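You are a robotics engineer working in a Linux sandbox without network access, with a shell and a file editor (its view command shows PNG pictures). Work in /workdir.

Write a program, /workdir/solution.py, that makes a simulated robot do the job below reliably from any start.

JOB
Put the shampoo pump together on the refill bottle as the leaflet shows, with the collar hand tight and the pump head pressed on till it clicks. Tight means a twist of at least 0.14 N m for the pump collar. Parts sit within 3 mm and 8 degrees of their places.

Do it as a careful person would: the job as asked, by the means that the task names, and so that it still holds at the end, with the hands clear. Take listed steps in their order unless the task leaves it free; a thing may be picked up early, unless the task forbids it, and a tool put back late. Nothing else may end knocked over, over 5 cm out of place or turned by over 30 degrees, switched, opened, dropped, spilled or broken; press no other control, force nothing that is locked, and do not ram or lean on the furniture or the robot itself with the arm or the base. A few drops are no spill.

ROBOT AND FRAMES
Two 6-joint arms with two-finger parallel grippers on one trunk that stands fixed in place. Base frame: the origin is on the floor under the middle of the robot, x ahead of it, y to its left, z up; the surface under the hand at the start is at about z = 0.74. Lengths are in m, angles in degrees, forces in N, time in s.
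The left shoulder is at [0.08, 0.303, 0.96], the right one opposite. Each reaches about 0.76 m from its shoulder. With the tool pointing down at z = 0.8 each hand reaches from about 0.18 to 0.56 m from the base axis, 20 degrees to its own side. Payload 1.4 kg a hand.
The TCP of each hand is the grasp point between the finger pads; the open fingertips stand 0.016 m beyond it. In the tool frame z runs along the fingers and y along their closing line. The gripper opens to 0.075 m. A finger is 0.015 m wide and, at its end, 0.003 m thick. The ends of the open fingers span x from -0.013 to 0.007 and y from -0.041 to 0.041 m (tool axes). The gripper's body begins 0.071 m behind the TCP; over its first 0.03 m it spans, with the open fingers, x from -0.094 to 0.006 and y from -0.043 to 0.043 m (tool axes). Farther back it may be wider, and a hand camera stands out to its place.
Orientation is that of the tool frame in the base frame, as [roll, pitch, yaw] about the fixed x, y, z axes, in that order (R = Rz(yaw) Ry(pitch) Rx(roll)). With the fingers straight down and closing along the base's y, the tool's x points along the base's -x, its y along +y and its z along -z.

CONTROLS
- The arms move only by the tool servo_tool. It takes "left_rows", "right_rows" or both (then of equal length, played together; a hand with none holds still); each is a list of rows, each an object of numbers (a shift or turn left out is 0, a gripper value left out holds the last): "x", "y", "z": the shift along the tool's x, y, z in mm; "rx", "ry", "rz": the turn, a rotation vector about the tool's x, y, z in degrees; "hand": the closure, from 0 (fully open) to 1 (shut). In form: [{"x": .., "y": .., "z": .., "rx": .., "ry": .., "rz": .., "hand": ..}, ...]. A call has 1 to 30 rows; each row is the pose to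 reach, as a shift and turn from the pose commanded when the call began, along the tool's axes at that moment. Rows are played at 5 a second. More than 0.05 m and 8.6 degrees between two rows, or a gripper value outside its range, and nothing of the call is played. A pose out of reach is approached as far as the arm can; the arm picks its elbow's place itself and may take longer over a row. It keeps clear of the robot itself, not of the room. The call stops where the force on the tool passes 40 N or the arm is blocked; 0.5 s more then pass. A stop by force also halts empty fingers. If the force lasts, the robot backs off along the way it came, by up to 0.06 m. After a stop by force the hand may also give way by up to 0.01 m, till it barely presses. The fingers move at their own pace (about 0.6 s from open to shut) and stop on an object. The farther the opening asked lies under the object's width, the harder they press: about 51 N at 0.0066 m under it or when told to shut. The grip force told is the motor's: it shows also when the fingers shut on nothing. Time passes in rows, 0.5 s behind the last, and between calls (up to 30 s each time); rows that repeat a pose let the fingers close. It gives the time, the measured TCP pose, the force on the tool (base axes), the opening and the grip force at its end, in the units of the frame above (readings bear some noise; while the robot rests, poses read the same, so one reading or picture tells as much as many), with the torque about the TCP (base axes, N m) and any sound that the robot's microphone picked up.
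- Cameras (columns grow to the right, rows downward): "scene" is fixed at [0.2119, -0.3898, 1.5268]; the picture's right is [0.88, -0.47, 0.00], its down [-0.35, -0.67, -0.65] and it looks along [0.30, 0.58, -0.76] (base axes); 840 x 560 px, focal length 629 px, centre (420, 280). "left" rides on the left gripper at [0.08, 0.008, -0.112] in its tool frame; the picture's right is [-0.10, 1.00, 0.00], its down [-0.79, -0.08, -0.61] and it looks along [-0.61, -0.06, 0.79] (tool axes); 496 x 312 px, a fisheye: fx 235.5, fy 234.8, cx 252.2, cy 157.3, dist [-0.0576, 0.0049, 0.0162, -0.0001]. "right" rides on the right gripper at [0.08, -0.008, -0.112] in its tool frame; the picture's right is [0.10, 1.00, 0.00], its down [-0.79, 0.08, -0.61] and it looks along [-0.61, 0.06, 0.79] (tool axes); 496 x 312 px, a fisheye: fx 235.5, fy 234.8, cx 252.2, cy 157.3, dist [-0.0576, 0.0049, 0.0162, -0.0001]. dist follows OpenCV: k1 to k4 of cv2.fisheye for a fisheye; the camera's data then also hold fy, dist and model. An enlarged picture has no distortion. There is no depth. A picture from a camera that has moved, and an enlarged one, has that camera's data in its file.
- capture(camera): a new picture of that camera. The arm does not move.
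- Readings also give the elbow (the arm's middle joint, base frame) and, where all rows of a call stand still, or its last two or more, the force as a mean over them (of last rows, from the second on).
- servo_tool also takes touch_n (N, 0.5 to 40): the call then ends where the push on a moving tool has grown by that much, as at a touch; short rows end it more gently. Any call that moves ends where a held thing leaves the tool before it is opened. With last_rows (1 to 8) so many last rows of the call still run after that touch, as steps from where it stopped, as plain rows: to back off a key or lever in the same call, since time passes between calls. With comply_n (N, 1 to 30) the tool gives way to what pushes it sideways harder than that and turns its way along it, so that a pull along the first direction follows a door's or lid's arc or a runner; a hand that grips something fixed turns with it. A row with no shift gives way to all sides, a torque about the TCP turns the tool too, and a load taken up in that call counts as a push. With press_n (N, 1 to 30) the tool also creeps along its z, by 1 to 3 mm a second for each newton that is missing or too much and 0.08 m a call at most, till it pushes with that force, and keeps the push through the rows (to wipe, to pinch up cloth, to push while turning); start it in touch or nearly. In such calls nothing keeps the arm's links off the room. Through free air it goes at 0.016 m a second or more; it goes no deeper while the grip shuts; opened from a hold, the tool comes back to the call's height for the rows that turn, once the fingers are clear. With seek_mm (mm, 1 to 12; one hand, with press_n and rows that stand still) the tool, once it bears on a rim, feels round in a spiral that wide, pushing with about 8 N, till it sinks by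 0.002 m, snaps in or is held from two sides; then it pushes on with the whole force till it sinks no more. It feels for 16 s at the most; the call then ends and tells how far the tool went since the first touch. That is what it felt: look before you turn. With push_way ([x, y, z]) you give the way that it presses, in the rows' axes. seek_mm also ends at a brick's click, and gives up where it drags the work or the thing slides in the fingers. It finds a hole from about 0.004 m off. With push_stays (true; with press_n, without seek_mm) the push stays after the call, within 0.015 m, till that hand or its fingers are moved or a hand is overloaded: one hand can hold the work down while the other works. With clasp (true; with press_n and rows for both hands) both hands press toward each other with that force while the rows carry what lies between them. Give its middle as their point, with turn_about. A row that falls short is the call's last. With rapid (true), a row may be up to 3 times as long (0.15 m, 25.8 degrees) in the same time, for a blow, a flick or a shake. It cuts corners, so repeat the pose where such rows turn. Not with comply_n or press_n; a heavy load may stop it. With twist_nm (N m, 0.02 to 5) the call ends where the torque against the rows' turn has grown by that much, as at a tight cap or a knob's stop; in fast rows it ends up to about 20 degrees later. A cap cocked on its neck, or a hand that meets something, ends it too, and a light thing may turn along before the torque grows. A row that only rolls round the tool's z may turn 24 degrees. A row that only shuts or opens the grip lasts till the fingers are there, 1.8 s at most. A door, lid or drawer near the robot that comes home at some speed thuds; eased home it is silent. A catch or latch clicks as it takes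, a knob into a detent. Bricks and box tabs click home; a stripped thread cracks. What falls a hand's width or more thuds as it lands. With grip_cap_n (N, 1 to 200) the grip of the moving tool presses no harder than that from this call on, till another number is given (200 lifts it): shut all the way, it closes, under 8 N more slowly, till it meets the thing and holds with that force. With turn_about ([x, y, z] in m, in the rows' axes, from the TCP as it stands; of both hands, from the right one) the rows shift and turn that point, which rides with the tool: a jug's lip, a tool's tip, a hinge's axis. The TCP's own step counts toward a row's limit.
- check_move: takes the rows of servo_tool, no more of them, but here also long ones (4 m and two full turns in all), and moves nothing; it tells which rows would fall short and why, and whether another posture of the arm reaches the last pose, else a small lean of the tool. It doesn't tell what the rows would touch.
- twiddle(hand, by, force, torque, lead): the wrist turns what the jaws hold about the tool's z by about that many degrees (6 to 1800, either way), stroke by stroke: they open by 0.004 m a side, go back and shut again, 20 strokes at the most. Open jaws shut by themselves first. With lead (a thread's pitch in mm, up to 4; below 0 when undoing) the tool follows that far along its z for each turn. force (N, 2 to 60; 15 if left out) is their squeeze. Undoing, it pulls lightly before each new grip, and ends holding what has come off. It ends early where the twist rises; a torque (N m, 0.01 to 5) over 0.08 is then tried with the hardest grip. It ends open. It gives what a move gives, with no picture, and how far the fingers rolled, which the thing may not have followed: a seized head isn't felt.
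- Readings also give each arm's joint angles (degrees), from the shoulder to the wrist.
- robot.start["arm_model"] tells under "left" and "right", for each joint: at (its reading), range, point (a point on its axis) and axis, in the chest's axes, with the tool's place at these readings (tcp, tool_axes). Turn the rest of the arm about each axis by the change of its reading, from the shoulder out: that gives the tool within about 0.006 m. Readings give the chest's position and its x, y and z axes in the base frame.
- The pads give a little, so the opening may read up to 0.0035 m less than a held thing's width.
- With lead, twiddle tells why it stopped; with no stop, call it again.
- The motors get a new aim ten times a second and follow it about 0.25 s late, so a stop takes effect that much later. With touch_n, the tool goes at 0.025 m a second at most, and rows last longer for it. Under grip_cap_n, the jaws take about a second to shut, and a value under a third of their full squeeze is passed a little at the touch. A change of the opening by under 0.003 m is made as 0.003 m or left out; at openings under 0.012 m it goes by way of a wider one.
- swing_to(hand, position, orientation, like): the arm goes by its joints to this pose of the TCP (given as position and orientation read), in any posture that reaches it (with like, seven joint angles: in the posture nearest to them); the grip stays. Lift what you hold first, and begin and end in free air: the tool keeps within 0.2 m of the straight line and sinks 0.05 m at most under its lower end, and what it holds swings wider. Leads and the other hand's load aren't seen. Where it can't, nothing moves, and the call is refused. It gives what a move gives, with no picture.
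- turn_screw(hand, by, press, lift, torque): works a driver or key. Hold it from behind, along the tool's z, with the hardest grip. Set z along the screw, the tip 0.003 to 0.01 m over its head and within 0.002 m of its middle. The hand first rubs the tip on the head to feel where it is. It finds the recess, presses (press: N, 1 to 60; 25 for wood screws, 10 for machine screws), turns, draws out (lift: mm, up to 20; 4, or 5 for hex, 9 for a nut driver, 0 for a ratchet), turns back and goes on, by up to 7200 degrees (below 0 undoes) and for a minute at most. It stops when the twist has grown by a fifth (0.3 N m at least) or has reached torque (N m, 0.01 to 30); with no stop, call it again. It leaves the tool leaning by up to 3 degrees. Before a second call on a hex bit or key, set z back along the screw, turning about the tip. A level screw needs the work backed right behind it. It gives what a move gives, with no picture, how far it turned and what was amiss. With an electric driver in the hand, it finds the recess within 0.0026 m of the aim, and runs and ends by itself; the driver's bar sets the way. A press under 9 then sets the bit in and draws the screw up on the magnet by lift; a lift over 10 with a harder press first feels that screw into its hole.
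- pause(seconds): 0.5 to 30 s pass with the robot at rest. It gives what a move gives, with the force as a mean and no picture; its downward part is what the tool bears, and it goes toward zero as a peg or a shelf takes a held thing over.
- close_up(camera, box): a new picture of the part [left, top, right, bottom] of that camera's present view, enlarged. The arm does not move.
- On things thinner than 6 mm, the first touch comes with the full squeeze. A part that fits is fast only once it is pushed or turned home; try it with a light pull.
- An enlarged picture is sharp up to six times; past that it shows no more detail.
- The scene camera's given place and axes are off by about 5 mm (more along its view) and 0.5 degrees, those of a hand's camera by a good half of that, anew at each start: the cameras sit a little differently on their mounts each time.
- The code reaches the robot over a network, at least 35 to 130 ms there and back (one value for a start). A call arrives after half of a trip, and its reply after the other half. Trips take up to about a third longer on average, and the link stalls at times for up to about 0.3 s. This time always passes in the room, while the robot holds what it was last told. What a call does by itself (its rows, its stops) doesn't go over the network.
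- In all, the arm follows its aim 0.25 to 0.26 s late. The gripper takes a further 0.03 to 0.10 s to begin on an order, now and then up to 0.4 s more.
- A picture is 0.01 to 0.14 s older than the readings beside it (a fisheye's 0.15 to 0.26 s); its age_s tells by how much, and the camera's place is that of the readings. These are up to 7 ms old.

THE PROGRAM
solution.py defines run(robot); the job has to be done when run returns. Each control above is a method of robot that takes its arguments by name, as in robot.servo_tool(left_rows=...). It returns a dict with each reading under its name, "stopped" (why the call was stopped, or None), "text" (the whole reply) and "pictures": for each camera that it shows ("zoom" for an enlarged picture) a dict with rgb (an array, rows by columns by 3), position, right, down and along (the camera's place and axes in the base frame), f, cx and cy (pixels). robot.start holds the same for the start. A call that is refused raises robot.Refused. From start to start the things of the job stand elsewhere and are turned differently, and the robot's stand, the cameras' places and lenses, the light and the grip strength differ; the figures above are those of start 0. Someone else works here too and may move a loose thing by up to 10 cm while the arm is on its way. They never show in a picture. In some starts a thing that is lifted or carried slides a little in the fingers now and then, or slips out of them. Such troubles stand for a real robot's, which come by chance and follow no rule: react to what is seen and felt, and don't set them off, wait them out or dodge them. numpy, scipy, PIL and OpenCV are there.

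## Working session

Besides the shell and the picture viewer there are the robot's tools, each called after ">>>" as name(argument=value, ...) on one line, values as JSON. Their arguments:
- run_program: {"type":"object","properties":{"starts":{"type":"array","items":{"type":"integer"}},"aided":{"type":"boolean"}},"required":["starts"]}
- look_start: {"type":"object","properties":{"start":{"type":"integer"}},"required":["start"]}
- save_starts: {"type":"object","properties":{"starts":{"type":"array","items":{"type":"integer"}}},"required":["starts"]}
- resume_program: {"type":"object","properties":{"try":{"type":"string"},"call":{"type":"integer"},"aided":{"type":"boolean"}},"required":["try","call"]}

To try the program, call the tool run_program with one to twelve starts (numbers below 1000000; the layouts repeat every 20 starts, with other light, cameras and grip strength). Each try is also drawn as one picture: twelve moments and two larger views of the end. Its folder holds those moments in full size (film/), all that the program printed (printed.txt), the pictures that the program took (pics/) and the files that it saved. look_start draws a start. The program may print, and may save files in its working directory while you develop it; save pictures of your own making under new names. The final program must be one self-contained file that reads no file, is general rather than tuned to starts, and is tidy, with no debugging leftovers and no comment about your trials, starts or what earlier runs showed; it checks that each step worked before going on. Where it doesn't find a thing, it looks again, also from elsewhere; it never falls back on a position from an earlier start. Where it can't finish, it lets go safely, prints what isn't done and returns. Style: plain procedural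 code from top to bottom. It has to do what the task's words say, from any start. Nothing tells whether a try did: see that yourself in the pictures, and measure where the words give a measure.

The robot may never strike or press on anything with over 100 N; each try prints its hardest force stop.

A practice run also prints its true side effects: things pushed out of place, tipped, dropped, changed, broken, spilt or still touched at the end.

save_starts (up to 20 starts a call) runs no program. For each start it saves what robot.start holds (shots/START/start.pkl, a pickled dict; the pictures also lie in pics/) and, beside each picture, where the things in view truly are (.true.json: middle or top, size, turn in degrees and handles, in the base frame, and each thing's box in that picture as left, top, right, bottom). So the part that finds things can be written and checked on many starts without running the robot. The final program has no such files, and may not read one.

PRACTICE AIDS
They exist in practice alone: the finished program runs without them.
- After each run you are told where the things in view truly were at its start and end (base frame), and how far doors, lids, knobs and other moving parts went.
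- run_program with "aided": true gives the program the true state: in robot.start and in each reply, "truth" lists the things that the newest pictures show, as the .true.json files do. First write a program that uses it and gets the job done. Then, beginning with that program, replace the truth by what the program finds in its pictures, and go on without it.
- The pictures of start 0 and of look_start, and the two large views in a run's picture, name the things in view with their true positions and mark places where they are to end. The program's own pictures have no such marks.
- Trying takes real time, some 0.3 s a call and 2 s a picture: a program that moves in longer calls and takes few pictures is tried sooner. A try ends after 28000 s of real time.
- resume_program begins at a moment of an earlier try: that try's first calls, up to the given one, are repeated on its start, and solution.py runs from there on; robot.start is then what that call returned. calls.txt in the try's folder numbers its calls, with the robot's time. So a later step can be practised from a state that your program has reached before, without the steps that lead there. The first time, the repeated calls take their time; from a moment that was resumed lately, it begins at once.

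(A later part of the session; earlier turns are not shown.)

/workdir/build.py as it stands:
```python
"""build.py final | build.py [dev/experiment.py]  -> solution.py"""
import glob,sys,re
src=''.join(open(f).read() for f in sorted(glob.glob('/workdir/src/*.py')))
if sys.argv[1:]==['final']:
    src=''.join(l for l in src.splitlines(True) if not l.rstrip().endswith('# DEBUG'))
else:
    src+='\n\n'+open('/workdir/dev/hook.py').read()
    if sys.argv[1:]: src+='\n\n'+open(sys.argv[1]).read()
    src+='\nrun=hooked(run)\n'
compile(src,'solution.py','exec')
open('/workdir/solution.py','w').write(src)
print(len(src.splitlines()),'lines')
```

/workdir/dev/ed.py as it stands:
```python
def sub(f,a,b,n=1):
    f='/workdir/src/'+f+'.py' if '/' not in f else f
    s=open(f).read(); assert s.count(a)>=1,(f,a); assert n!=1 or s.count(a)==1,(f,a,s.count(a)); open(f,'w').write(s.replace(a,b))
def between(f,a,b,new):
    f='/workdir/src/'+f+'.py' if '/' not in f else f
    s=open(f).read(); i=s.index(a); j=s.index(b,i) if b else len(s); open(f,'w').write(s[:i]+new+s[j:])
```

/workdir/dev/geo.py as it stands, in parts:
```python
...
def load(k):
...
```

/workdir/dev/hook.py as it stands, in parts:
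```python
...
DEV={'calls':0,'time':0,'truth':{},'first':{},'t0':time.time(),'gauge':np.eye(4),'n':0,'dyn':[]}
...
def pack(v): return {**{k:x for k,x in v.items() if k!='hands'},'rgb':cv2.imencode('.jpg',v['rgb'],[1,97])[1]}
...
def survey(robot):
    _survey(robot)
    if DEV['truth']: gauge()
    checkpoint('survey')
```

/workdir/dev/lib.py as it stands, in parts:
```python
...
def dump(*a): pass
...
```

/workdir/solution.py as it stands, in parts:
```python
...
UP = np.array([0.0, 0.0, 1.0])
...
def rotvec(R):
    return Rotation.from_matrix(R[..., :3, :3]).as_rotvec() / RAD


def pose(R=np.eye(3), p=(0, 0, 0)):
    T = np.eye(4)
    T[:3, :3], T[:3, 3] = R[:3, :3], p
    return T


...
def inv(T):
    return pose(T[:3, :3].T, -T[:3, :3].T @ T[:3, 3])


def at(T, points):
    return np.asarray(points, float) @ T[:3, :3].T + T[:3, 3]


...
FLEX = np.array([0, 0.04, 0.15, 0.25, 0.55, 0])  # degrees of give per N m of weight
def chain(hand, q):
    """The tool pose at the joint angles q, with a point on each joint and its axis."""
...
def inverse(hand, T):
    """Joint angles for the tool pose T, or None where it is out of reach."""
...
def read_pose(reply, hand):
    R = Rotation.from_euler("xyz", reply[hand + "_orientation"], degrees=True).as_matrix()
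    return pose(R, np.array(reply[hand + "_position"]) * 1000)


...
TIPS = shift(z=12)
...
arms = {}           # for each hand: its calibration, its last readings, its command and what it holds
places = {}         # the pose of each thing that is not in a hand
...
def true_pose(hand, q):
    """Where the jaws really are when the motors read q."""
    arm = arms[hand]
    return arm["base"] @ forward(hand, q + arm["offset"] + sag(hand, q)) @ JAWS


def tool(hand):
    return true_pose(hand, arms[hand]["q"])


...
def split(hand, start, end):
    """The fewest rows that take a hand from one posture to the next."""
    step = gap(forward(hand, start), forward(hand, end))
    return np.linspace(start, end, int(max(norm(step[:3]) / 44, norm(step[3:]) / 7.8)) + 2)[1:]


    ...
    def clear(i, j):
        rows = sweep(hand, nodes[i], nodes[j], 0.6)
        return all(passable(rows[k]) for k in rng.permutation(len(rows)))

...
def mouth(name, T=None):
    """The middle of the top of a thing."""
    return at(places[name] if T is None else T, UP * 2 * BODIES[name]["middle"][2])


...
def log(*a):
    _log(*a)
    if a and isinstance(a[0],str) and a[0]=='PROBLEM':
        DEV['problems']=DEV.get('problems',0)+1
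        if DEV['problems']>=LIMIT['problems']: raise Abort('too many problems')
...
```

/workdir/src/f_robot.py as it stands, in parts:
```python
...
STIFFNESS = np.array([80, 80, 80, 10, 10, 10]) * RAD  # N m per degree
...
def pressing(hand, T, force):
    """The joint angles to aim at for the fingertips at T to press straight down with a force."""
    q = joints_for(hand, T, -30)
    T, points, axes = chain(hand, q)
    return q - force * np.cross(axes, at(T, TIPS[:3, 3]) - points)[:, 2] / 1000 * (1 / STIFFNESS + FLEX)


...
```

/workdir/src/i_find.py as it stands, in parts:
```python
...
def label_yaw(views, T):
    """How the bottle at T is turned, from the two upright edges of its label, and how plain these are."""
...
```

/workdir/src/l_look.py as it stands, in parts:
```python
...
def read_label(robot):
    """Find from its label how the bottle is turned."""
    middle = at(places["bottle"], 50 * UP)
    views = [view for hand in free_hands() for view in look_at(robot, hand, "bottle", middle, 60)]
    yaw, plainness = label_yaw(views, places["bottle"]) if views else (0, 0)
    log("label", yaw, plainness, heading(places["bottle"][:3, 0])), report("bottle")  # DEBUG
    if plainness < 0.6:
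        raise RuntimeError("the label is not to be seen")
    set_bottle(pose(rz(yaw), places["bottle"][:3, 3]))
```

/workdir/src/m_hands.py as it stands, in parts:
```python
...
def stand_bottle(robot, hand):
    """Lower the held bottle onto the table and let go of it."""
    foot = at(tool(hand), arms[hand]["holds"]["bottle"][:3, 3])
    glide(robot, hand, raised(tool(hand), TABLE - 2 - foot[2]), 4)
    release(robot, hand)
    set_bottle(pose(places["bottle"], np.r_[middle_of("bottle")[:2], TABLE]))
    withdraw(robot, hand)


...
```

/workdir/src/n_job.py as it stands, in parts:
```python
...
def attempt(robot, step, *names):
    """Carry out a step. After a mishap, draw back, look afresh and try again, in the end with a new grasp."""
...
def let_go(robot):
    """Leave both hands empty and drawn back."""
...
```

```bash
cd /workdir; grep -l crack runs/01[678]*/log.txt; cat > dev/pr.py <<'E'
import os,sys,pickle,re,numpy as np
os.chdir('/tmp');exec(compile(open('/workdir/solution.py').read(),'s','exec'))
import glob
for d in sorted(glob.glob('/workdir/runs/%s_start*'%sys.argv[1])):
    L=open(d+'/log.txt').read().split('\n')
    P=[int(l.split()[0]) for l in L if re.match(r'\d+ \d+s press ',l)]
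    if not P: continue
    P=[p for i,p in enumerate(P) if p==P[0]+i]
    f=sorted(g for g in glob.glob(d+'/ov/*fit*head*.pkl') if int(os.path.basename(g)[:4])<P[0])[-1]
    s=pickle.load(open(f,'rb'));arms.update(s['arms']);places.clear();places.update(s['places'])
    hand=[h for h in arms if 'head' in arms[h]['holds']]
    if not hand: continue
    hand=hand[0];poses=s['result'][0];H=inv(tool(hand))@poses['head'];ax=mouth('bottle',poses['bottle'])[:2]
    dyn={c:(cmd,r) for c,n,cmd,r in pickle.load(open(d+'/dyn.pkl','rb'))}
    print(d[-11:],hand,'q',arms[hand]['q'].round(),'lean',tool(hand)[:3,2].round(2))
    for c in range(P[0]-2,P[-1]+2):
        if c in dyn:
            q=inverse(hand,read_pose(dyn[c][1],hand));F=max(dyn[c][1][hand+'_force'][2],0)*(P[0]<=c<=P[-1])
            T,points,axes=chain(hand,q);fl=F*np.cross(axes,at(T,TIPS[:3,3])-points)[:,2]/1000*FLEX
            A=true_pose(hand,q)@H;B=true_pose(hand,q+fl)@H
            print('  ',c,'F%.0f'%F,'enc',(at(A,5*UP)[:2]-ax).round(1),'flex',(at(B,5*UP)[:2]-ax).round(1),'%.1f'%(B[2,3]-740),rotvec(B@inv(pose(poses['head'])))[:2].round(1),'cmd-q',(dyn[c][0][hand]-q).round(1),dyn[c][1].get('heard',''))
    print('   ',[l[:75] for l in L if ' straighten' in l][0]);print('   ',[l[:75] for l in L if 'inspect head' in l][0])
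E
python3 dev/pr.py 018
```

```text
018_start64 right q [ 40.  36.  65.  74.  69. -79.] lean [-0.15  0.3  -0.94]
   557 F0 enc [ 0.3 -0.9] flex [ 0.3 -0.9] 173.8 [-0.  0.] cmd-q [-0.1  1.3 -0.4  0.4  0.4 -0.2] 
   558 F8 enc [ 0.2 -1.6] flex [ 1.2 -0.4] 172.6 [ 0.1 -0.1] cmd-q [-0.2  2.7  1.4  1.   0.9 -0.4] 
   559 F8 enc [ 0.2 -2.1] flex [ 1.3 -0.8] 171.1 [-0.1 -0.1] cmd-q [-0.3  3.3  2.   1.1  1.2 -0.3] 
   560 F12 enc [-0.1 -2.5] flex [ 1.3 -0.6] 171.4 [-0.2  0. ] cmd-q [-0.2  3.9  3.   0.9  1.5  0.4] 
   561 F16 enc [ 0.1 -2.7] flex [ 2.1 -0.2] 171.7 [ 0.  -0.2] cmd-q [-0.2  4.8  3.4  1.2  1.9  0.5] 
   562 F19 enc [-0.8 -2. ] flex [1.6 1.1] 171.5 [ 0.1 -0.2] cmd-q [-0.   5.5  4.   1.5  2.2  0.2] 
   563 F20 enc [-1.2 -3.5] flex [ 1.3 -0.3] 167.0 [-0.  -0.1] cmd-q [-0.3  6.5  3.4  2.5  2.5 -0.5] snap
   564 F0 enc [0.5 0.7] flex [0.5 0.7] 168.2 [0.3 0.2] cmd-q [-0.3 -0.6  0.1 -1.  -0.3 -0.4] 
    566 1015s   straighten [ 0.54 -0.85 36.22] 0.14 <[  0.2   0.6 167.2] z[ 0. 
    571 1020s inspect head 0.74 <[  0.4   0.7 164.8] z[-0.02  0.01  1.  ] y0>
018_start68 right q [ 40.  36.  65.  70.  71. -66.] lean [-0.1   0.33 -0.94]
   532 F0 enc [ 0.6 -0.4] flex [ 0.6 -0.4] 172.5 [0.1 0. ] cmd-q [-0.1  1.3 -0.2  0.2  0.2 -0.3] 
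   533 F11 enc [ 1.1 -0.8] flex [2.6 1.1] 172.7 [ 0.5 -0.3] cmd-q [-0.3  2.1  2.4 -0.1  0.8  0. ] 
   534 F12 enc [ 0.8 -1.6] flex [2.4 0.4] 171.9 [ 0.4 -0.1] cmd-q [-0.2  2.8  3.   0.9  1.2 -0.3] 
   535 F15 enc [-0.9 -0.1] flex [1.2 2.4] 172.0 [ 0.7 -0.4] cmd-q [0.  3.9 3.  1.7 1.5 0. ] 
   536 F16 enc [ 0.2 -2.2] flex [2.5 0.6] 171.5 [ 0.8 -0.6] cmd-q [-0.2  5.   3.1  2.2  1.8 -0.3] 
   537 F18 enc [-1.3 -1.7] flex [1.2 1.4] 171.3 [ 0.7 -0.4] cmd-q [-0.   5.7  3.9  2.3  2.1  0.3] 
   538 F21 enc [-1. -3.] flex [1.9 0.5] 170.7 [ 0.7 -0.5] cmd-q [-0.3  6.6  4.1  2.8  2.4 -0.4] 
   539 F22 enc [-2.3 -4.8] flex [ 0.7 -1.3] 165.5 [0.1 0. ] cmd-q [-0.2  6.8  4.4  2.9  2.7 -0. ] snap
   540 F0 enc [0.6 1.5] flex [0.6 1.5] 166.6 [0.7 0.1] cmd-q [ 0.  -0.8  0.2 -1.  -0.3  0.1] 
    542 853s   straighten [ 0.52 -0.35 35.06] -0.10 <[ -0.3   0.5 166.1] z[0.01
    547 858s inspect head 0.75 <[ -0.1   0.2 164.5] z[-0.01  0.02  1.  ] y-0>
018_start71 left q [ 37.  33.  70.  66.  61. -74.] lean [-0.18 -0.47 -0.86]
   504 F0 enc [ 1.7 -0.6] flex [ 1.7 -0.6] 174.1 [-0.  0.] cmd-q [-0.1  1.1  0.2 -0.1 -0.1  0. ] 
   505 F10 enc [-1.3  0.5] flex [-0.  -1.5] 173.1 [-0.  -0.1] cmd-q [ 0.2  2.2  2.2  1.   2.1 -0.2] 
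   506 F12 enc [-0.9  2.5] flex [0.7 0.1] 173.1 [ 0. -0.] cmd-q [-0.2  3.   2.5  1.5  2.7  0.2] 
   507 F13 enc [-2.6  1.5] flex [-0.8 -1.3] 172.7 [-0.1 -0.1] cmd-q [ 0.1  3.7  2.9  1.8  3.4 -0.2] 
   508 F16 enc [-2.3  3.1] flex [-0.2 -0.3] 172.8 [-0.1  0.2] cmd-q [-0.2  4.4  3.4  2.1  4.1  0.3] 
   509 F17 enc [-3.9  2. ] flex [-1.7 -1.5] 172.1 [-0.1  0.2] cmd-q [ 0.1  5.1  3.8  2.6  4.8 -0.1] 
   510 F19 enc [-3.6  3.8] flex [-1.  -0.3] 171.7 [-0.1  0.1] cmd-q [-0.3  5.9  4.   3.1  5.4 -0.1] 
   511 F21 enc [-5.   4.6] flex [-2.3  0.3] 170.5 [0.  0.4] cmd-q [-0.2  6.5  4.3  3.4  6.   0.3] 
   512 F23 enc [-5.4  5.4] flex [-2.3  0.6] 170.0 [-0.1  0.5] cmd-q [-0.2  7.2  4.5  4.   6.7  0.4] 
   513 F24 enc [-7.   3.9] flex [-3.8 -1.1] 169.4 [0.  0.5] cmd-q [0.  7.7 5.1 4.3 7.3 0.4] 
   514 F27 enc [-6.2  5.7] flex [-2.7  0.1] 167.8 [0.1 0.7] cmd-q [-0.3  8.2  5.5  4.8  7.9  0.4] 
   515 F28 enc [-6.6  6. ] flex [-2.9  0.2] 166.3 [0.3 1. ] cmd-q [-0.3  8.5  6.2  5.   8.6  0.5] 
   516 F30 enc [-6.7  6.4] flex [-2.8  0.3] 164.9 [0.3 1. ] cmd-q [-0.3  9.1  6.4  5.6  9.2  0.6] 
   517 F0 enc [-1.2  0.9] flex [-1.2  0.9] 168.3 [0.  0.3] cmd-q [-0.2 -0.6 -0.6 -0.9 -0.2 -0.4] 
    521 884s   straighten [-2.    0.05 36.12] 0.17 <[ -0.9  -2.  167.1] z[-0.  
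    529 891s inspect head 0.81 <[  0.2   0.7 166.7] z[0.04 0.09 0.99] y1>
018_start72 right q [ 47.  35.  66.  70. 108.  73.] lean [ 0.31 -0.15 -0.94]
   505 F0 enc [0.2 1.1] flex [0.2 1.1] 173.6 [-0.1  0. ] cmd-q [ 0.   0.9 -0.3  0.1  0.4 -0.1] 
   506 F6 enc [-2.2 -0.4] flex [-1.1  0.5] 171.9 [-0.3  0.3] cmd-q [ 0.1  2.7  1.5  1.3 -0.6 -0.3] 
   507 F11 enc [-2.2 -0.1] flex [-0.2  1.5] 171.5 [-0.   0.2] cmd-q [ 0.   3.3  2.   1.7 -0.8  0.2] 
   508 F14 enc [-2.8 -1. ] flex [-0.5  1. ] 171.3 [-0.2  0.2] cmd-q [-0.1  4.1  2.5  1.9 -1.1 -0.5] 
   509 F17 enc [-2.7 -1. ] flex [0.2 1.4] 171.0 [ 0. -0.] cmd-q [-0.2  5.   2.7  2.7 -1.3 -0.3] 
   510 F19 enc [-3.3 -1.4] flex [0.1 1.4] 170.7 [ 0.2 -0.2] cmd-q [-0.1  6.   2.9  3.3 -1.5  0.2] 
   511 F19 enc [-3.7 -1.9] flex [-0.3  0.9] 166.6 [0. 0.] cmd-q [-0.2  6.6  3.   4.  -1.8 -0.1] snap
   512 F0 enc [ 0.9 -0.3] flex [ 0.9 -0.3] 166.6 [-0.1 -0.3] cmd-q [ 0.  -0.2 -1.  -0.1  0.4  0.4] 
    514 831s   straighten [ 1.13 -0.58 34.67] -0.06 <[  0.5   0.7 165.7] z[ 0. 
    526 842s inspect head 0.78 <[  0.2  -0.4 164.6] z[-0.02 -0.01  1.  ] y-0>
018_start74 right q [ 37.  40.  59.  80.  88. 108.] lean [-0.05  0.   -1.  ]
   596 F0 enc [-0.3  0.8] flex [-0.3  0.8] 174.6 [ 0.  -0.1] cmd-q [-0.1  1.   0.1  0.2  0.3 -0.1] 
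   597 F7 enc [-0.5 -2.2] flex [ 0.3 -0.8] 173.9 [-0.2  0.3] cmd-q [-0.4  2.7  1.6  0.8  1.6  0.4] 
   598 F10 enc [-1.3 -2.5] flex [-0.1 -0.5] 172.7 [0.1 0.5] cmd-q [-0.3  3.6  1.6  1.3  2.6  0.2] 
   599 F12 enc [-1.3 -3.1] flex [-0.1 -0.9] 172.4 [0.1 0.6] cmd-q [-0.2  4.2  2.3  1.4  3.3 -0.2] 
   600 F16 enc [-2.6 -1.6] flex [-0.9  1.5] 172.9 [0.2 0.6] cmd-q [-0.1  4.7  3.2  1.2  4.   0.3] 
   601 F16 enc [-1.2 -3.6] flex [ 0.5 -0.5] 172.0 [0.2 0.7] cmd-q [-0.2  5.4  3.7  1.4  4.8  0. ] 
   602 F20 enc [-3.5 -2.8] flex [-1.3  1. ] 170.7 [0.3 0.7] cmd-q [0.1 6.3 3.7 1.9 5.4 0.4] 
   603 F21 enc [-1.6 -4.2] flex [ 0.7 -0.2] 171.2 [0.3 0.7] cmd-q [-0.2  6.9  4.4  2.1  6.2  0.3] 
   604 F23 enc [-3.7 -3.8] flex [-1.3  0.5] 166.5 [0.  1.2] cmd-q [ 0.2  7.2  4.6  2.5  6.9 -0.3] snap
   605 F0 enc [ 0.9 -0.8] flex [ 0.9 -0.8] 167.4 [0.  0.8] cmd-q [-0.1 -0.9  0.1 -1.2 -0.5  0.1] 
    607 1025s   straighten [ 0.29 -2.58 33.88] 0.16 <[  2.    0.  164.9] z[-0. 
    618 1034s inspect head 0.72 <[  0.7   0.7 164.8] z[-0.08 -0.01  1.  ] y0>
018_start75 right q [ 45.  32.  70.  67. 109.  76.] lean [ 0.33 -0.14 -0.93]
   512 F0 enc [ 0.7 -1.5] flex [ 0.7 -1.5] 174.3 [0. 0.] cmd-q [-0.1  1.2 -0.   0.3  0.2  0. ] 
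   513 F9 enc [-2.3  0.6] flex [-0.5  2. ] 172.8 [ 0.4 -0.1] cmd-q [ 0.2  2.2  2.1  1.4 -0.6  0.2] 
   514 F11 enc [-1.3 -1.2] flex [0.8 0.5] 172.2 [0.4 0. ] cmd-q [-0.   2.9  2.6  1.9 -0.8 -0.5] 
   515 F14 enc [-3.1  0.2] flex [-0.2  2.5] 172.8 [ 0.5 -0.1] cmd-q [ 0.2  3.5  3.2  2.3 -1.  -0.6] 
   516 F16 enc [-2.7 -1.2] flex [0.6 1.4] 172.4 [ 0.6 -0.1] cmd-q [-0.1  4.3  3.6  2.8 -1.2 -0.6] 
   517 F18 enc [-4.3 -0.2] flex [-0.7  2.7] 171.8 [ 0.7 -0.3] cmd-q [ 0.1  5.3  3.6  3.7 -1.5 -0.7] 
   518 F20 enc [-3.6 -2.1] flex [0.4 1.1] 171.0 [ 0.6 -0.2] cmd-q [-0.1  5.9  3.9  4.3 -1.6 -0.6] 
   519 F20 enc [-5.9 -1.5] flex [-1.8  1.8] 169.4 [ 0.5 -0. ] cmd-q [ 0.2  6.6  4.3  4.7 -1.9 -0.8] 
   520 F22 enc [-5.1 -3. ] flex [-0.7  0.5] 165.3 [0.1 0.3] cmd-q [-0.2  6.7  4.8  5.3 -2.1 -0.7] snap
   521 F0 enc [-0.9  0.4] flex [-0.9  0.4] 166.3 [-0.1 -0.2] cmd-q [ 0.1 -0.8 -0.2 -1.   0.3  0.3] 
    523 822s   straighten [ 0.45 -1.47 33.57] 0.10 <[  0.8  -0.6 164.6] z[-0. -
    531 829s inspect head 0.81 <[ -0.3  -0.  164.6] z[-0.    0.01  1.  ] y1>
018_start77 right q [ 41.  32.  73.  59.  76. -36.] lean [ 0.09  0.33 -0.94]
   555 F0 enc [-0.5  0.9] flex [-0.5  0.9] 173.4 [-0.  0.] cmd-q [ 0.1  1.3 -0.1  0.1 -0.4  0. ] 
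   556 F8 enc [ 0.3 -2.7] flex [ 1.6 -1.2] 172.0 [-0.3 -0.3] cmd-q [-0.2  2.1  2.4  1.1  0.6 -0. ] 
   557 F12 enc [-0.4 -1.4] flex [1.6 0.9] 172.4 [ 0.  -0.4] cmd-q [0.2 2.7 2.9 1.8 0.9 0.4] 
   558 F11 enc [ 0.2 -3.3] flex [ 2.1 -1.1] 171.2 [-0.3 -0.5] cmd-q [-0.1  3.4  3.4  2.3  0.8  0.4] 
   559 F14 enc [-1.2 -2.3] flex [1.3 0.5] 171.4 [-0.1 -0.6] cmd-q [0.1 4.2 3.6 3.  1.1 0.2] 
   560 F16 enc [-0.5 -5.7] flex [ 2.2 -2.7] 167.8 [-0.7 -0.5] cmd-q [-0.2  4.7  3.8  3.6  1.  -0.2] snap
   561 F0 enc [ 0.4 -0.6] flex [ 0.4 -0.6] 166.2 [-0.2 -0.3] cmd-q [ 0.2 -0.8 -0.1 -1.1 -0.7 -0.2] 
    563 896s   straighten [-0.31 -1.34 33.71] 0.04 <[  0.8   0.1 164.7] z[-0.01
    571 902s inspect head 0.75 <[ -0.    0.2 164.6] z[-0.05 -0.01  1.  ] y-0>
018_start78 right q [ 37.  36.  66.  72.  60. -82.] lean [-0.23  0.44 -0.87]
   533 F0 enc [1.1 1.1] flex [1.1 1.1] 173.6 [-0.   0.1] cmd-q [ 0.1  0.9  0.4 -0.3  0.1  0.1] 
   534 F7 enc [ 0.9 -2.3] flex [ 1.7 -0.8] 173.3 [-0.2 -0. ] cmd-q [-0.2  2.5  1.9  0.8  1.7 -0.6] 
   535 F9 enc [-0.  -2.2] flex [ 0.9 -0.5] 171.8 [-0.2  0. ] cmd-q [-0.1  3.2  2.3  1.   2.5 -0.1] 
   536 F13 enc [ 0.4 -2.8] flex [ 1.8 -0.3] 172.1 [-0.  0.] cmd-q [-0.2  4.   2.7  1.4  3.2  0.2] 
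   537 F15 enc [-0.5 -2.4] flex [1.1 0.5] 172.4 [ 0.  -0.1] cmd-q [ 0.   4.7  3.3  1.5  3.9 -0.4] 
   538 F19 enc [-0.  -3.3] flex [2.  0.4] 172.3 [ 0.2 -0.1] cmd-q [-0.2  5.5  3.7  1.9  4.6  0. ] 
   539 F20 enc [-1.1 -3.5] flex [1.1 0.3] 171.7 [ 0.2 -0.1] cmd-q [-0.1  6.3  4.1  2.   5.4 -0.2] 
   540 F22 enc [-1.4 -4.7] flex [ 1.  -0.4] 170.1 [0.1 0.1] cmd-q [-0.2  7.1  4.1  2.6  6.1  0.2] 
   541 F23 enc [-2.6 -4.2] flex [-0.2  0.2] 166.5 [-0.2  0.5] cmd-q [-0.1  7.1  4.9  2.4  6.8 -0.1] snap
   542 F0 enc [1.8 0.5] flex [1.8 0.5] 165.6 [0.4 0.3] cmd-q [-0.1 -0.8 -0.2 -0.5 -0.2 -0.3] 
    544 896s   straighten [ 0.51  0.36 33.64] 0.06 <[ -1.    0.5 164.6] z[ 0. -
    549 901s inspect head 0.73 <[  2.3  -0.5 164.9] z[0.07 0.   1.  ] y0>
018_start80 right q [41. 28. 79. 57. 90. -3.] lean [ 0.23  0.24 -0.94]
   580 F0 enc [1.  1.4] flex [1.  1.4] 174.1 [0. 0.] cmd-q [ 0.1  0.9  0.2 -0.3  0.2  0.3] 
   581 F6 enc [ 1.4 -1.6] flex [ 2.6 -0.6] 173.5 [-0.1  0.3] cmd-q [ 0.   2.2  2.1  1.  -0.5  0.4] 
   582 F10 enc [0.2 0.3] flex [1.9 1.9] 173.5 [0.1 0.2] cmd-q [ 0.3  2.9  2.8  1.4 -0.5  0.4] 
   583 F12 enc [ 0.7 -0. ] flex [2.9 2. ] 173.1 [0.2 0. ] cmd-q [ 0.3  3.6  3.3  1.9 -0.5  0.5] 
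   584 F16 enc [ 0.3 -0. ] flex [3.1 2.5] 173.3 [ 0.3 -0.1] cmd-q [ 0.3  4.5  3.8  2.4 -0.5  0.5] 
   585 F19 enc [-0.1 -0. ] flex [3.3 3.1] 173.6 [ 0.5 -0.5] cmd-q [ 0.2  5.5  3.9  3.2 -0.6  0.5] 
   586 F19 enc [-0.2 -0.9] flex [3.2 2.2] 169.3 [ 0.1 -0.2] cmd-q [-0.   5.9  4.4  3.7 -0.8  0.4] snap
   587 F0 enc [1.3 0.5] flex [1.3 0.5] 165.7 [0.1 0.2] cmd-q [-0.  -0.6 -0.7 -0.1  0.4 -0. ] 
    589 912s   straighten [ 0.57  0.12 33.61] -0.02 <[ -0.9   0.6 164.6] z[ 0.0
    594 917s inspect head 0.74 <[ -0.1   0.7 164.6] z[0.02 0.   1.  ] y-0>
018_start85 right q [ 39.  38.  62.  77.  69. -78.] lean [-0.17  0.3  -0.94]
   538 F0 enc [ 0.1 -0.2] flex [ 0.1 -0.2] 174.2 [-0.   0.1] cmd-q [-0.2  0.6  0.5 -0.3 -0.3 -0. ] 
   539 F6 enc [ 0.1 -1.6] flex [ 0.8 -0.7] 173.1 [-0.3 -0.1] cmd-q [-0.2  3.   0.9  0.9  0.9 -0.3] 
   540 F12 enc [ 0.1 -1.8] flex [1.5 0. ] 173.3 [-0.2 -0.2] cmd-q [-0.3  3.6  1.6  0.9  1.2  0.3] 
   541 F11 enc [ 0.3 -2.2] flex [ 1.6 -0.5] 172.3 [-0.4 -0.1] cmd-q [-0.3  4.3  2.4  0.7  1.4 -0.4] 
   542 F17 enc [ 0.7 -2. ] flex [2.6 0.6] 172.6 [-0.1 -0.3] cmd-q [-0.3  5.   2.9  0.8  1.8 -0.4] 
   543 F18 enc [ 0.3 -2.1] flex [2.4 0.5] 172.4 [-0.2 -0.3] cmd-q [-0.3  5.7  3.7  0.6  2.1 -0.2] 
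   544 F21 enc [-0.2 -2.6] flex [2.1 0.4] 168.4 [-0.4 -0. ] cmd-q [-0.3  6.1  3.9  0.9  2.4  0.3] snap
   545 F0 enc [1.5 0.5] flex [1.5 0.5] 166.4 [-0.2  0.3] cmd-q [-0.2 -0.8 -0.2 -0.5 -0.5  0.1] 
    547 896s   straighten [ 1.23 -0.63 33.64] -0.35 <[  0.3   1.  164.6] z[-0. 
    555 903s inspect head 0.78 <[  0.5   0.7 164.7] z[-0.02 -0.    1.  ] y-0>
018_start86 left q [ 28.  19. 102.  31.  45. -51.] lean [-0.07 -0.8  -0.6 ]
   566 F0 enc [-0.1 -1. ] flex [-0.1 -1. ] 174.6 [-0.1  0.1] cmd-q [-0.2  1.   0.3 -0.   0.3  0. ] 
   567 F8 enc [-0.3  1.1] flex [ 1.1 -0.9] 175.0 [ 0.4 -0.2] cmd-q [0.3 2.3 2.5 2.5 3.5 0.4] 
   568 F11 enc [-0.5 -0.3] flex [ 1.5 -3.1] 174.7 [ 0.1 -0.4] cmd-q [ 0.1  2.7  2.4  4.1  4.1 -0.1] 
   569 F11 enc [1.3 2. ] flex [ 3.3 -0.8] 173.9 [ 0.1 -0.8] cmd-q [-0.1  3.1  2.8  4.5  4.9 -0.1] 
   570 F13 enc [-0.7  0.3] flex [ 1.7 -3. ] 174.6 [ 0.1 -0.7] cmd-q [0.1 3.5 3.3 5.  5.5 0.4] 
   571 F14 enc [0.1 2. ] flex [ 2.7 -1.6] 174.2 [-0.  -0.7] cmd-q [-0.2  3.9  3.5  5.7  6.3  0. ] 
   572 F16 enc [-1.5  0.3] flex [ 1.5 -3.9] 174.4 [-0.4 -1.1] cmd-q [ 0.   4.5  3.3  7.1  7.1 -0.2] 
   573 F16 enc [-0.1  2.9] flex [ 3.  -1.3] 174.1 [-0.3 -1.2] cmd-q [-0.1  5.   3.6  7.5  7.8 -0. ] 
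   574 F17 enc [-1.7  1.2] flex [ 1.5 -3.2] 173.8 [-0.2 -0.9] cmd-q [0.1 5.3 4.  8.2 8.5 0.3] 
   575 F19 enc [-1.   2.8] flex [ 2.4 -2. ] 173.6 [-0.3 -1. ] cmd-q [-0.2  5.7  4.4  8.7  9.2 -0.4] 
   576 F19 enc [-2.4  2. ] flex [ 1.2 -2.9] 172.4 [-0.2 -0.9] cmd-q [ 0.1  6.   4.7  9.3  9.9 -0.1] 
   577 F21 enc [-2.3  3.8] flex [ 1.6 -1.6] 172.3 [-0.1 -0.7] cmd-q [-0.2  6.4  5.   9.7 10.6  0.4] 
   578 F22 enc [-3.7  3.5] flex [ 0.4 -2.2] 168.8 [ 0.3 -0.3] cmd-q [ 0.1  6.4  5.3 10.3 11.1  0.3] snap
   579 F0 enc [ 0.8 -0.8] flex [ 0.8 -0.8] 166.6 [0.1 0.1] cmd-q [-0.2 -0.7 -0.5 -0.3 -0.1 -0.1] 
    581 863s   straighten [ 1.01 -0.39 33.67] 0.46 <[ -0.5   1.1 164.7] z[-0.01
    586 868s inspect head 0.84 <[ -0.4   1.1 164.5] z[-0.  0.  1.] y0>
018_start89 right q [ 44.  40.  59.  67.  89. -17.] lean [ 0.09  0.15 -0.98]
   591 F0 enc [0.6 0.8] flex [0.6 0.8] 173.5 [0. 0.] cmd-q [-0.3  1.3 -0.3  0.2 -0.2 -0. ] 
   592 F8 enc [-2.  -0.6] flex [-0.8  0.4] 172.1 [0.2 0.7] cmd-q [-0.3  2.7  1.3  1.2 -0.6 -0.4] 
   593 F10 enc [-2.4 -0.9] flex [-0.9  0.4] 171.9 [0.2 0.8] cmd-q [-0.3  3.5  2.   1.3 -0.6 -0.2] 
   594 F11 enc [-3.1 -1.3] flex [-1.4  0.2] 170.8 [0.2 1. ] cmd-q [-0.1  4.2  2.5  1.5 -0.6  0. ] 
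   595 F18 enc [-5.   0.2] flex [-2.1  2.5] 172.0 [0.5 0.8] cmd-q [ 0.   5.   3.   1.8 -0.7  0.4] 
   596 F18 enc [-4.1 -1.6] flex [-1.3  0.7] 170.5 [0.3 1. ] cmd-q [-0.2  5.7  3.7  1.9 -0.8  0.4] 
   597 F20 enc [-5.5 -1.6] flex [-2.5  1. ] 166.9 [0.1 1.4] cmd-q [-0.1  6.1  4.1  2.2 -0.8  0.4] snap
   598 F0 enc [-0.8 -2.3] flex [-0.8 -2.3] 166.6 [-0.4  0.8] cmd-q [-0.2 -0.6 -0.4 -1.2  0.3 -0.5] 
    600 863s   straighten [-1.52 -2.37 33.9 ] -0.61 <[  2.1  -0.9 164.9] z[-0. 
    611 872s inspect head 0.79 <[  0.5  -0.1 165. ] z[-0.08  0.06  0.99] y0>
```

```bash
cd /workdir; python3 dev/pr.py 017 | grep -E "start|snap|straighten|inspect|F0" | cut -c1-150; grep -h "TRUTH bottle" runs/017_start{62,65,66,67,70}/log.txt | grep -c .
```

```text
017_start60 right q [41. 27. 80. 55. 89. -5.] lean [ 0.24  0.27 -0.93]
   542 F0 enc [2.  0.4] flex [2.  0.4] 175.6 [-0. -0.] cmd-q [-0.1  1.3 -0.   0.1 -0.3 -0.2] 
   547 F16 enc [-0.8 -2.8] flex [ 2.3 -0. ] 170.5 [0.5 0.6] cmd-q [ 0.1  5.3  3.5  3.8 -0.4  0.4] snap
   548 F0 enc [-0.6  0.9] flex [-0.6  0.9] 168.4 [0.6 1.1] cmd-q [ 0.2 -0.5 -0.4 -0.7 -0.4  0.2] 
    550 872s   straighten [ 1.11 -1.99 34.69] 0.18 <[  0.9   1.5 165.7] z[0. 0.
    558 879s inspect head 0.69 <[  2.2  -0.1 164.9] z[0.04 0.   1.  ] y0>
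017_start61 right q [ 45.  38.  62.  78. 108.  81.] lean [ 0.27 -0.22 -0.94]
   616 F0 enc [1.3 1.2] flex [1.3 1.2] 173.6 [ 0. -0.] cmd-q [ 0.2  1.2  0.1 -0.1  0.4  0.4] 
   622 F21 enc [-0.4 -2.2] flex [2.6 0.2] 167.8 [-0.  -0.1] cmd-q [-0.1  5.9  4.1  1.  -2.  -0.3] snap
   623 F0 enc [1.4 0.9] flex [1.4 0.9] 167.2 [-0.2 -0.3] cmd-q [ 0.2 -0.9  0.3 -1.   0.1  0.1] 
    625 991s   straighten [ 1.43 -0.13 34.51] 0.08 <[ -0.1   1.3 165.5] z[-0.01
    633 998s inspect head 0.79 <[  0.1   1.2 164.5] z[-0.   -0.01  1.  ] y-1>
017_start62 right q [ 38.  32.  72.  73.  87. 110.] lean [ 0.02  0.02 -1.  ]
   616 F0 enc [1.6 1.3] flex [1.6 1.3] 176.8 [ 0. -0.] cmd-q [-0.1  1.2 -0.  -0.  -0.1  0.2] 
   623 F19 enc [-3.5 -6.1] flex [-1.1 -2.2] 168.4 [-1.   0.9] cmd-q [-0.3  6.5  4.   3.   5.9 -0.3] snap
   624 F0 enc [-0.4 -1.5] flex [-0.4 -1.5] 169.1 [-0.5  0.9] cmd-q [-0.  -0.5 -0.4 -1.  -0.3  0.3] 
    626 1164s   straighten [-0.51 -2.94 34.69] 0.38 <[  2.2   0.1 165.7] z[-0. 
    634 1171s inspect head 0.73 <[  0.2   1.  165.4] z[-0.09  0.02  1.  ] y1>
017_start63 left q [ 36.  29.  78.  63.  62. -63.] lean [-0.13 -0.51 -0.85]
   523 F0 enc [ 1.  -1.5] flex [ 1.  -1.5] 175.2 [-0.2  0.2] cmd-q [-0.1  1.2 -0.   0.2 -0.1 -0.3] 
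   529 F20 enc [1.4 1.2] flex [ 4.  -2.9] 170.3 [-0.7  0. ] cmd-q [-0.3  6.1  3.7  3.4  5.5 -0.4] snap
   530 F0 enc [ 1.7 -2. ] flex [ 1.7 -2. ] 167.3 [-0.8  1.1] cmd-q [-0.1 -0.6 -0.6  0.1  0.1  0.2] 
    532 966s   straighten [ 1.98 -2.33 34.24] 0.17 <[  2.    1.2 165.2] z[-0.01
    540 974s inspect head 0.81 <[  1.9   0.5 164.8] z[-0.02  0.01  1.  ] y2>
017_start65 right q [32. 34. 72. 71. 77. 96.] lean [-0.06  0.2  -0.98]
   828 F0 enc [1.9 1.5] flex [1.9 1.5] 174.4 [-0.   0.1] cmd-q [ 0.2  1.2  0.1 -0.1  0.4  0.2] 
   840 F30 enc [-3.  -5.5] flex [-0.   1.1] 164.8 [-0.4  0.6] cmd-q [ 0.1  9.   5.9  2.9 14.3 -0.5] snap
   841 F0 enc [ 1.  -0.4] flex [ 1.  -0.4] 167.0 [0.  0.3] cmd-q [-0.1 -0.4 -0.6 -0.5 -0.2  0. ] 
    843 1371s   straighten [ 0.76 -0.72 34.74] -0.55 <[  0.1   0.6 165.7] z[ 0.
    851 1379s inspect head 0.72 <[  0.5   0.3 165.2] z[ 0.01 -0.01  1.  ] y2>
017_start66 left q [ 30.  18. 102.  30.  50. -45.] lean [-0.02 -0.76 -0.65]
   517 F0 enc [-0.2 -1. ] flex [-0.2 -1. ] 174.8 [0. 0.] cmd-q [ 0.1  1.1 -0.   0.3  0.   0. ] 
   528 F21 enc [-4.7  4.7] flex [-0.4 -0.8] 168.9 [-0.4 -1.4] cmd-q [-0.3  6.2  4.8 10.2  9.2 -0.3] snap
   529 F0 enc [-0.   0.8] flex [-0.   0.8] 167.2 [-0.6 -1.1] cmd-q [ 0.  -0.4 -0.8 -0.3  0.1 -0.1] 
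    531 905s   straighten [-1.49 -0.44 34.44] 1.04 <[  0.   -1.4 165.4] z[0.   
    539 912s inspect head 0.77 <[  0.    0.6 165.1] z[-0.02  0.07  1.  ] y-1>
017_start67 right q [ 33.  25.  87.  52.  53. -59.] lean [-0.13  0.63 -0.76]
   551 F0 enc [1.  1.9] flex [1.  1.9] 173.3 [0.2 0.2] cmd-q [-0.1  1.1  0.1  0.1  0.1 -0.2] 
   559 F21 enc [ 0.3 -5.2] flex [ 3.5 -0.1] 167.5 [-0.1 -0.3] cmd-q [-0.1  6.2  4.3  5.7  8.2 -0.5] snap
   560 F0 enc [1.5 1.4] flex [1.5 1.4] 165.9 [0.1 0.2] cmd-q [ 0.2 -0.6 -0.5 -0.1 -0.5 -0.1] 
    562 999s   straighten [ 2.33 -1.18 34.05] -0.46 <[ -0.4   2.6 165. ] z[-0. 
    570 1007s inspect head 0.70 <[ -0.4   0.1 164.9] z[-0.02 -0.05  1.  ] y1>
017_start69 right q [ 44.  49.  41.  81.  87. -17.] lean [-0.01  0.11 -0.99]
   622 F0 enc [0.7 1.3] flex [0.7 1.3] 175.9 [-0.   0.1] cmd-q [-0.2  0.5  1.1 -0.9 -0.2  0. ] 
   631 F26 enc [-3.3 -2.8] flex [-0.6 -0.4] 166.5 [0.3 1. ] cmd-q [-0.1  8.4  5.3 -1.1 -0.5 -0.2] snap
   632 F0 enc [-0.7 -0.6] flex [-0.7 -0.6] 170.3 [-0.   0.3] cmd-q [ 0.2 -1.2  1.1 -1.2  0.1 -0.1] 
    634 1002s   straighten [-0.23 -3.42 36.02] -0.94 <[  2.5   0.7 167. ] z[0. 
    666 1072s inspect head 0.61 <[-11.7   8.8 169.9] z[-0.02 -0.05  1.  ] y2>
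017_start70 right q [ 52.  38.  63.  74.  92. -85.] lean [ 0.05 -0.03 -1.  ]
   523 F0 enc [1.  1.2] flex [1.  1.2] 173.9 [-0.2  0.2] cmd-q [ 0.2  0.9 -0.  -0.3  0.3  0.2] 
   529 F18 enc [-2.4 -2.9] flex [ 1.2 -0.9] 165.7 [ 0.3 -0.8] cmd-q [-0.1  6.   3.1  3.4 -5.6  0.6] snap
   530 F0 enc [ 0.9 -1.7] flex [ 0.9 -1.7] 166.2 [-0.3 -1.1] cmd-q [ 0.2 -0.6 -0.5 -0.8 -0.2 -0.3] 
    532 856s   straighten [ 1.74 -2.86 34.39] 0.12 <[  2.5  -0.2 165.4] z[0.   
    540 864s inspect head 0.66 <[  1.1   0.7 165.2] z[-0.07  0.06  1.  ] y0>
017_start73 right q [36. 38. 63. 75. 87. 94.] lean [-0.02  0.05 -1.  ]
   527 F0 enc [0.9 1.7] flex [0.9 1.7] 174.0 [-0. -0.] cmd-q [-0.1  1.2 -0.2 -0.1 -0.1 -0.2] 
   536 F25 enc [-4.1 -3.5] flex [-1.2  1.3] 166.3 [-0.4 -0.1] cmd-q [ 0.1  8.1  4.7  3.4  7.8 -0.5] snap
   537 F0 enc [ 0.6 -0.3] flex [ 0.6 -0.3] 166.3 [-0.4 -0.2] cmd-q [-0.1 -0.4 -0.6 -0.5 -0.2  0.3] 
    539 909s   straighten [ 0.96 -2.17 34.09] 0.09 <[  1.5   0.3 165.1] z[0.   
    550 917s inspect head 0.81 <[  0.9   1.  164.9] z[-0.02 -0.01  1.  ] y1>
017_start76 right q [ 44.  42.  54.  71.  85. -18.] lean [ 0.07  0.12 -0.99]
   549 F0 enc [-0.1 -1.2] flex [-0.1 -1.2] 173.3 [-0.   0.1] cmd-q [ 0.1  1.3 -0.2  0.3  0.1  0.2] 
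   554 F15 enc [-0.1 -3.5] flex [ 1.8 -1.5] 165.7 [-0.3  0.5] cmd-q [-0.2  6.   2.5  2.3 -0.4  0.5] snap
   555 F0 enc [0.4 0.1] flex [0.4 0.1] 167.9 [-0.3  0.6] cmd-q [ 0.1 -0.6  0.2 -1.1 -0.9  0.4] 
    557 891s   straighten [ 0.68 -1.28 35.85] 0.47 <[  0.6   0.7 166.8] z[-0.01
    565 898s inspect head 0.72 <[ -0.1   0.2 164.8] z[-0.04  0.02  1.  ] y-0>
017_start79 right q [ 36.  37.  65.  74.  61. -82.] lean [-0.24  0.42 -0.87]
   515 F0 enc [ 1.  -0.9] flex [ 1.  -0.9] 174.7 [-0.   0.1] cmd-q [-0.2  1.   0.   0.1 -0.3 -0.1] 
   522 F22 enc [-2.9 -2.8] flex [-0.6  1.3] 167.9 [0.5 0.3] cmd-q [ 0.   7.   3.9  2.2  6.3 -0.2] snap
   523 F0 enc [ 1.4 -0.1] flex [ 1.4 -0.1] 169.0 [1.1 0.2] cmd-q [-0.  -0.4 -0.4 -0.6 -0.1 -0.2] 
    525 886s   straighten [ 1.61 -1.52 36.07] -0.23 <[  1.2   0.7 167.1] z[ 0.0
    536 896s inspect head 0.65 <[  0.5   0.9 164.9] z[0.   0.02 1.  ] y0>
169
```

```bash
cd /workdir; ls data | sed 's/[0-9]*\..*//' | sort | uniq -c; ls dev; du -sh runs; df -h /workdir | tail -1
```

```text
      1 bak
     20 found
     20 left_tips
     20 raw
     20 right_tips
     20 survey
all.sh
b1.py
b2.py
ba.py
ba2.py
ba3.py
ba4.py
cal005.pkl
cal005b.pkl
dy.py
dyn.py
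e1.py
e2.py
e3.py
e4.py
ed.py
f4.py
fake.py
fit1.py
fr.pkl
fr.py
g1.py
geo.py
geo2.py
h1.py
h2.py
h3.py
h4.py
hook.py
ins.py
kin.py
leaf.py
lg.sh
lib.py
m1.py
m10.py
m2.py
m3.py
m4.py
m5.py
m6.py
m7.pkl
m7.py
m8.pkl
m8.py
m9.py
mkcal.py
mont.py
mv.py
p1.py
p2.pkl
p2.py
p3.py
p4.py
p5.py
p6.py
p7.py
p8.py
p9.py
pr.py
q1.py
q2.py
q3.py
q4.py
q5.py
r1.py
r2.py
r3.py
r4.py
r5.py
r6.py
raw.py
s0.py
s1.py
s2.py
s3.py
s4.py
s5.py
s6.py
s7.py
s8.py
sheet.py
t1.py
t2.py
t3.py
t4.py
t5.py
t6.py
u1.py
u2.py
u3.py
v1.py
v2.py
v3.py
v4.py
v5.py
w1.py
w10.py
w11.py
w12.py
w13.py
w14.py
w15.py
w16.py
w17.py
w2.py
w3.py
w4.py
w5.py
w6.py
w7.py
w8.py
w9.py
x_a.py
x_b.py
x_c.py
x_survey.py
x_tips.py
zm.py
1.6G	runs
/dev/vda        252G  3.8G   78G   5% /
```

```bash
cd /workdir; PYTHONPATH=dev python3 - <<'E'
from ed import *
sub('f_robot','(1 / STIFFNESS + FLEX)','(1 / STIFFNESS + FLEX / 2)')
sub('m_hands','TABLE - 2 - foot[2]), 4)','TABLE - 2 - foot[2]), 2.5)')
sub('l_look','''    yaw, plainness = label_yaw(views, places["bottle"]) if views else (0, 0)
''','''    yaw, plainness = label_yaw(views, places["bottle"]) if views else (0, 0)
    dump("label_%d.pkl" % DEV["calls"], dict(views=[pack(v) for v in views], arms=arms, places=places, built=built, truth=DEV["truth"], gauge=DEV["gauge"]))  # DEBUG
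''')
E
cat > dev/x_label.py <<'E'
def run(robot):
    survey(robot)
    attempt(robot, bring_bottle)
    read_label(robot)
    read_label(robot)
    let_go(robot)
E
python3 build.py dev/x_label.py; cat dev/lib.py dev/zm.py
```

```text
2540 lines
import glob,pickle,sys,os,time
for f in sorted(glob.glob('/workdir/src/*.py')): exec(compile(open(f).read(),f,'exec'))
np.set_printoptions(precision=2,suppress=True,linewidth=200)
VERB='-v' in sys.argv
def fmt(a):
    if isinstance(a,np.ndarray) and a.shape==(4,4): return '<%s z%s>'%(a[:3,3].round(1),a[:3,2].round(2))
    if isinstance(a,(tuple,list)): return '['+' '.join(map(fmt,a))+']'
    if isinstance(a,dict): return '{'+', '.join(f'{k}: {fmt(v)}' for k,v in a.items())+'}'
    return '%.2f'%a if isinstance(a,float) else str(a)
def log(*a):
    if VERB: print(*map(fmt,a))
def sheet(ims,name='/workdir/pics/v.png',cols=4,size=400):
    ims=[cv2.resize(i,(size,size),interpolation=cv2.INTER_AREA) for i in ims]
    while len(ims)%cols: ims.append(np.zeros_like(ims[0]))
    cv2.imwrite(name,np.vstack([np.hstack(ims[i:i+cols]) for i in range(0,len(ims),cols)])[...,::-1])
def dump(*a): pass
def overlay(view,things,cam=None,others=()):
    v=dict(view,T=view['T'] if cam is None else cam);im=cv2.resize(view['rgb'],None,fx=2,fy=2,interpolation=cv2.INTER_CUBIC)
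    for body,T in things:
        p,t,a,free=visible_edges(v,body,T,[*view['hands'],*others,*[(b,U,0) for b,U in things if U is not T]])
        for u,f in zip(project(v,p),free): cv2.circle(im,tuple((u*2+.5).round().astype(int).tolist()),1,(0,255,0) if f else (255,255,0),-1)
    return im
NAMES={'bottle':'refill bottle','seal':'neck seal','barrel':'pump barrel','ball':'valve ball','spring':'pump spring','piston':'piston','collar':'pump collar','head':'pump head','valve board':'valve board','plunger board':'plunger board'}
def load(k):
    d=pickle.load(open(f'/workdir/data/survey{k}.pkl','rb'))
    arms.clear();arms.update(d['arms']);places.clear();fixed.clear()
    for v in d['views']: v['rgb']=cv2.imdecode(v['rgb'],1);locate_view(v)
    return d
# zm.py RUN START FROMCALL TOCALL [size]: montage of raw close-ups between two calls
import cv2,glob,sys,numpy as np
def zooms(run,s,a,b):
    d=f'/workdir/runs/{int(run):03d}_start{s}'
    calls=[l.split() for l in open(d+'/calls.txt') if l[0].isdigit()]
    idx=[int(c[0]) for c in calls if c[-1]=='close_up']
    fs=sorted(glob.glob(d+'/pics/*_zoom.png'),key=lambda f:int(f.split('/')[-1].split('_')[0]))
    return [(i,f) for i,f in zip(idx,fs) if a<=i<=b]
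if __name__=='__main__':
    size=int(sys.argv[1]);ims=[]
    for pat in sys.argv[2:]:
        r,rest=pat.split(':');r,s=r.split('s');a,b=map(int,rest.split('-'))
        for i,f in zooms(r,s,a,b):
            t=cv2.resize(cv2.imread(f),(size,size),interpolation=cv2.INTER_AREA);cv2.putText(t,f's{s} {i}',(3,12),0,.4,(255,255,255),1);ims.append(t)
    cols=1560//size
    while len(ims)%cols: ims.append(np.zeros_like(ims[0]))
    cv2.imwrite('/workdir/pics/v.png',np.vstack([np.hstack(ims[i:i+cols]) for i in range(0,len(ims),cols)]))
```

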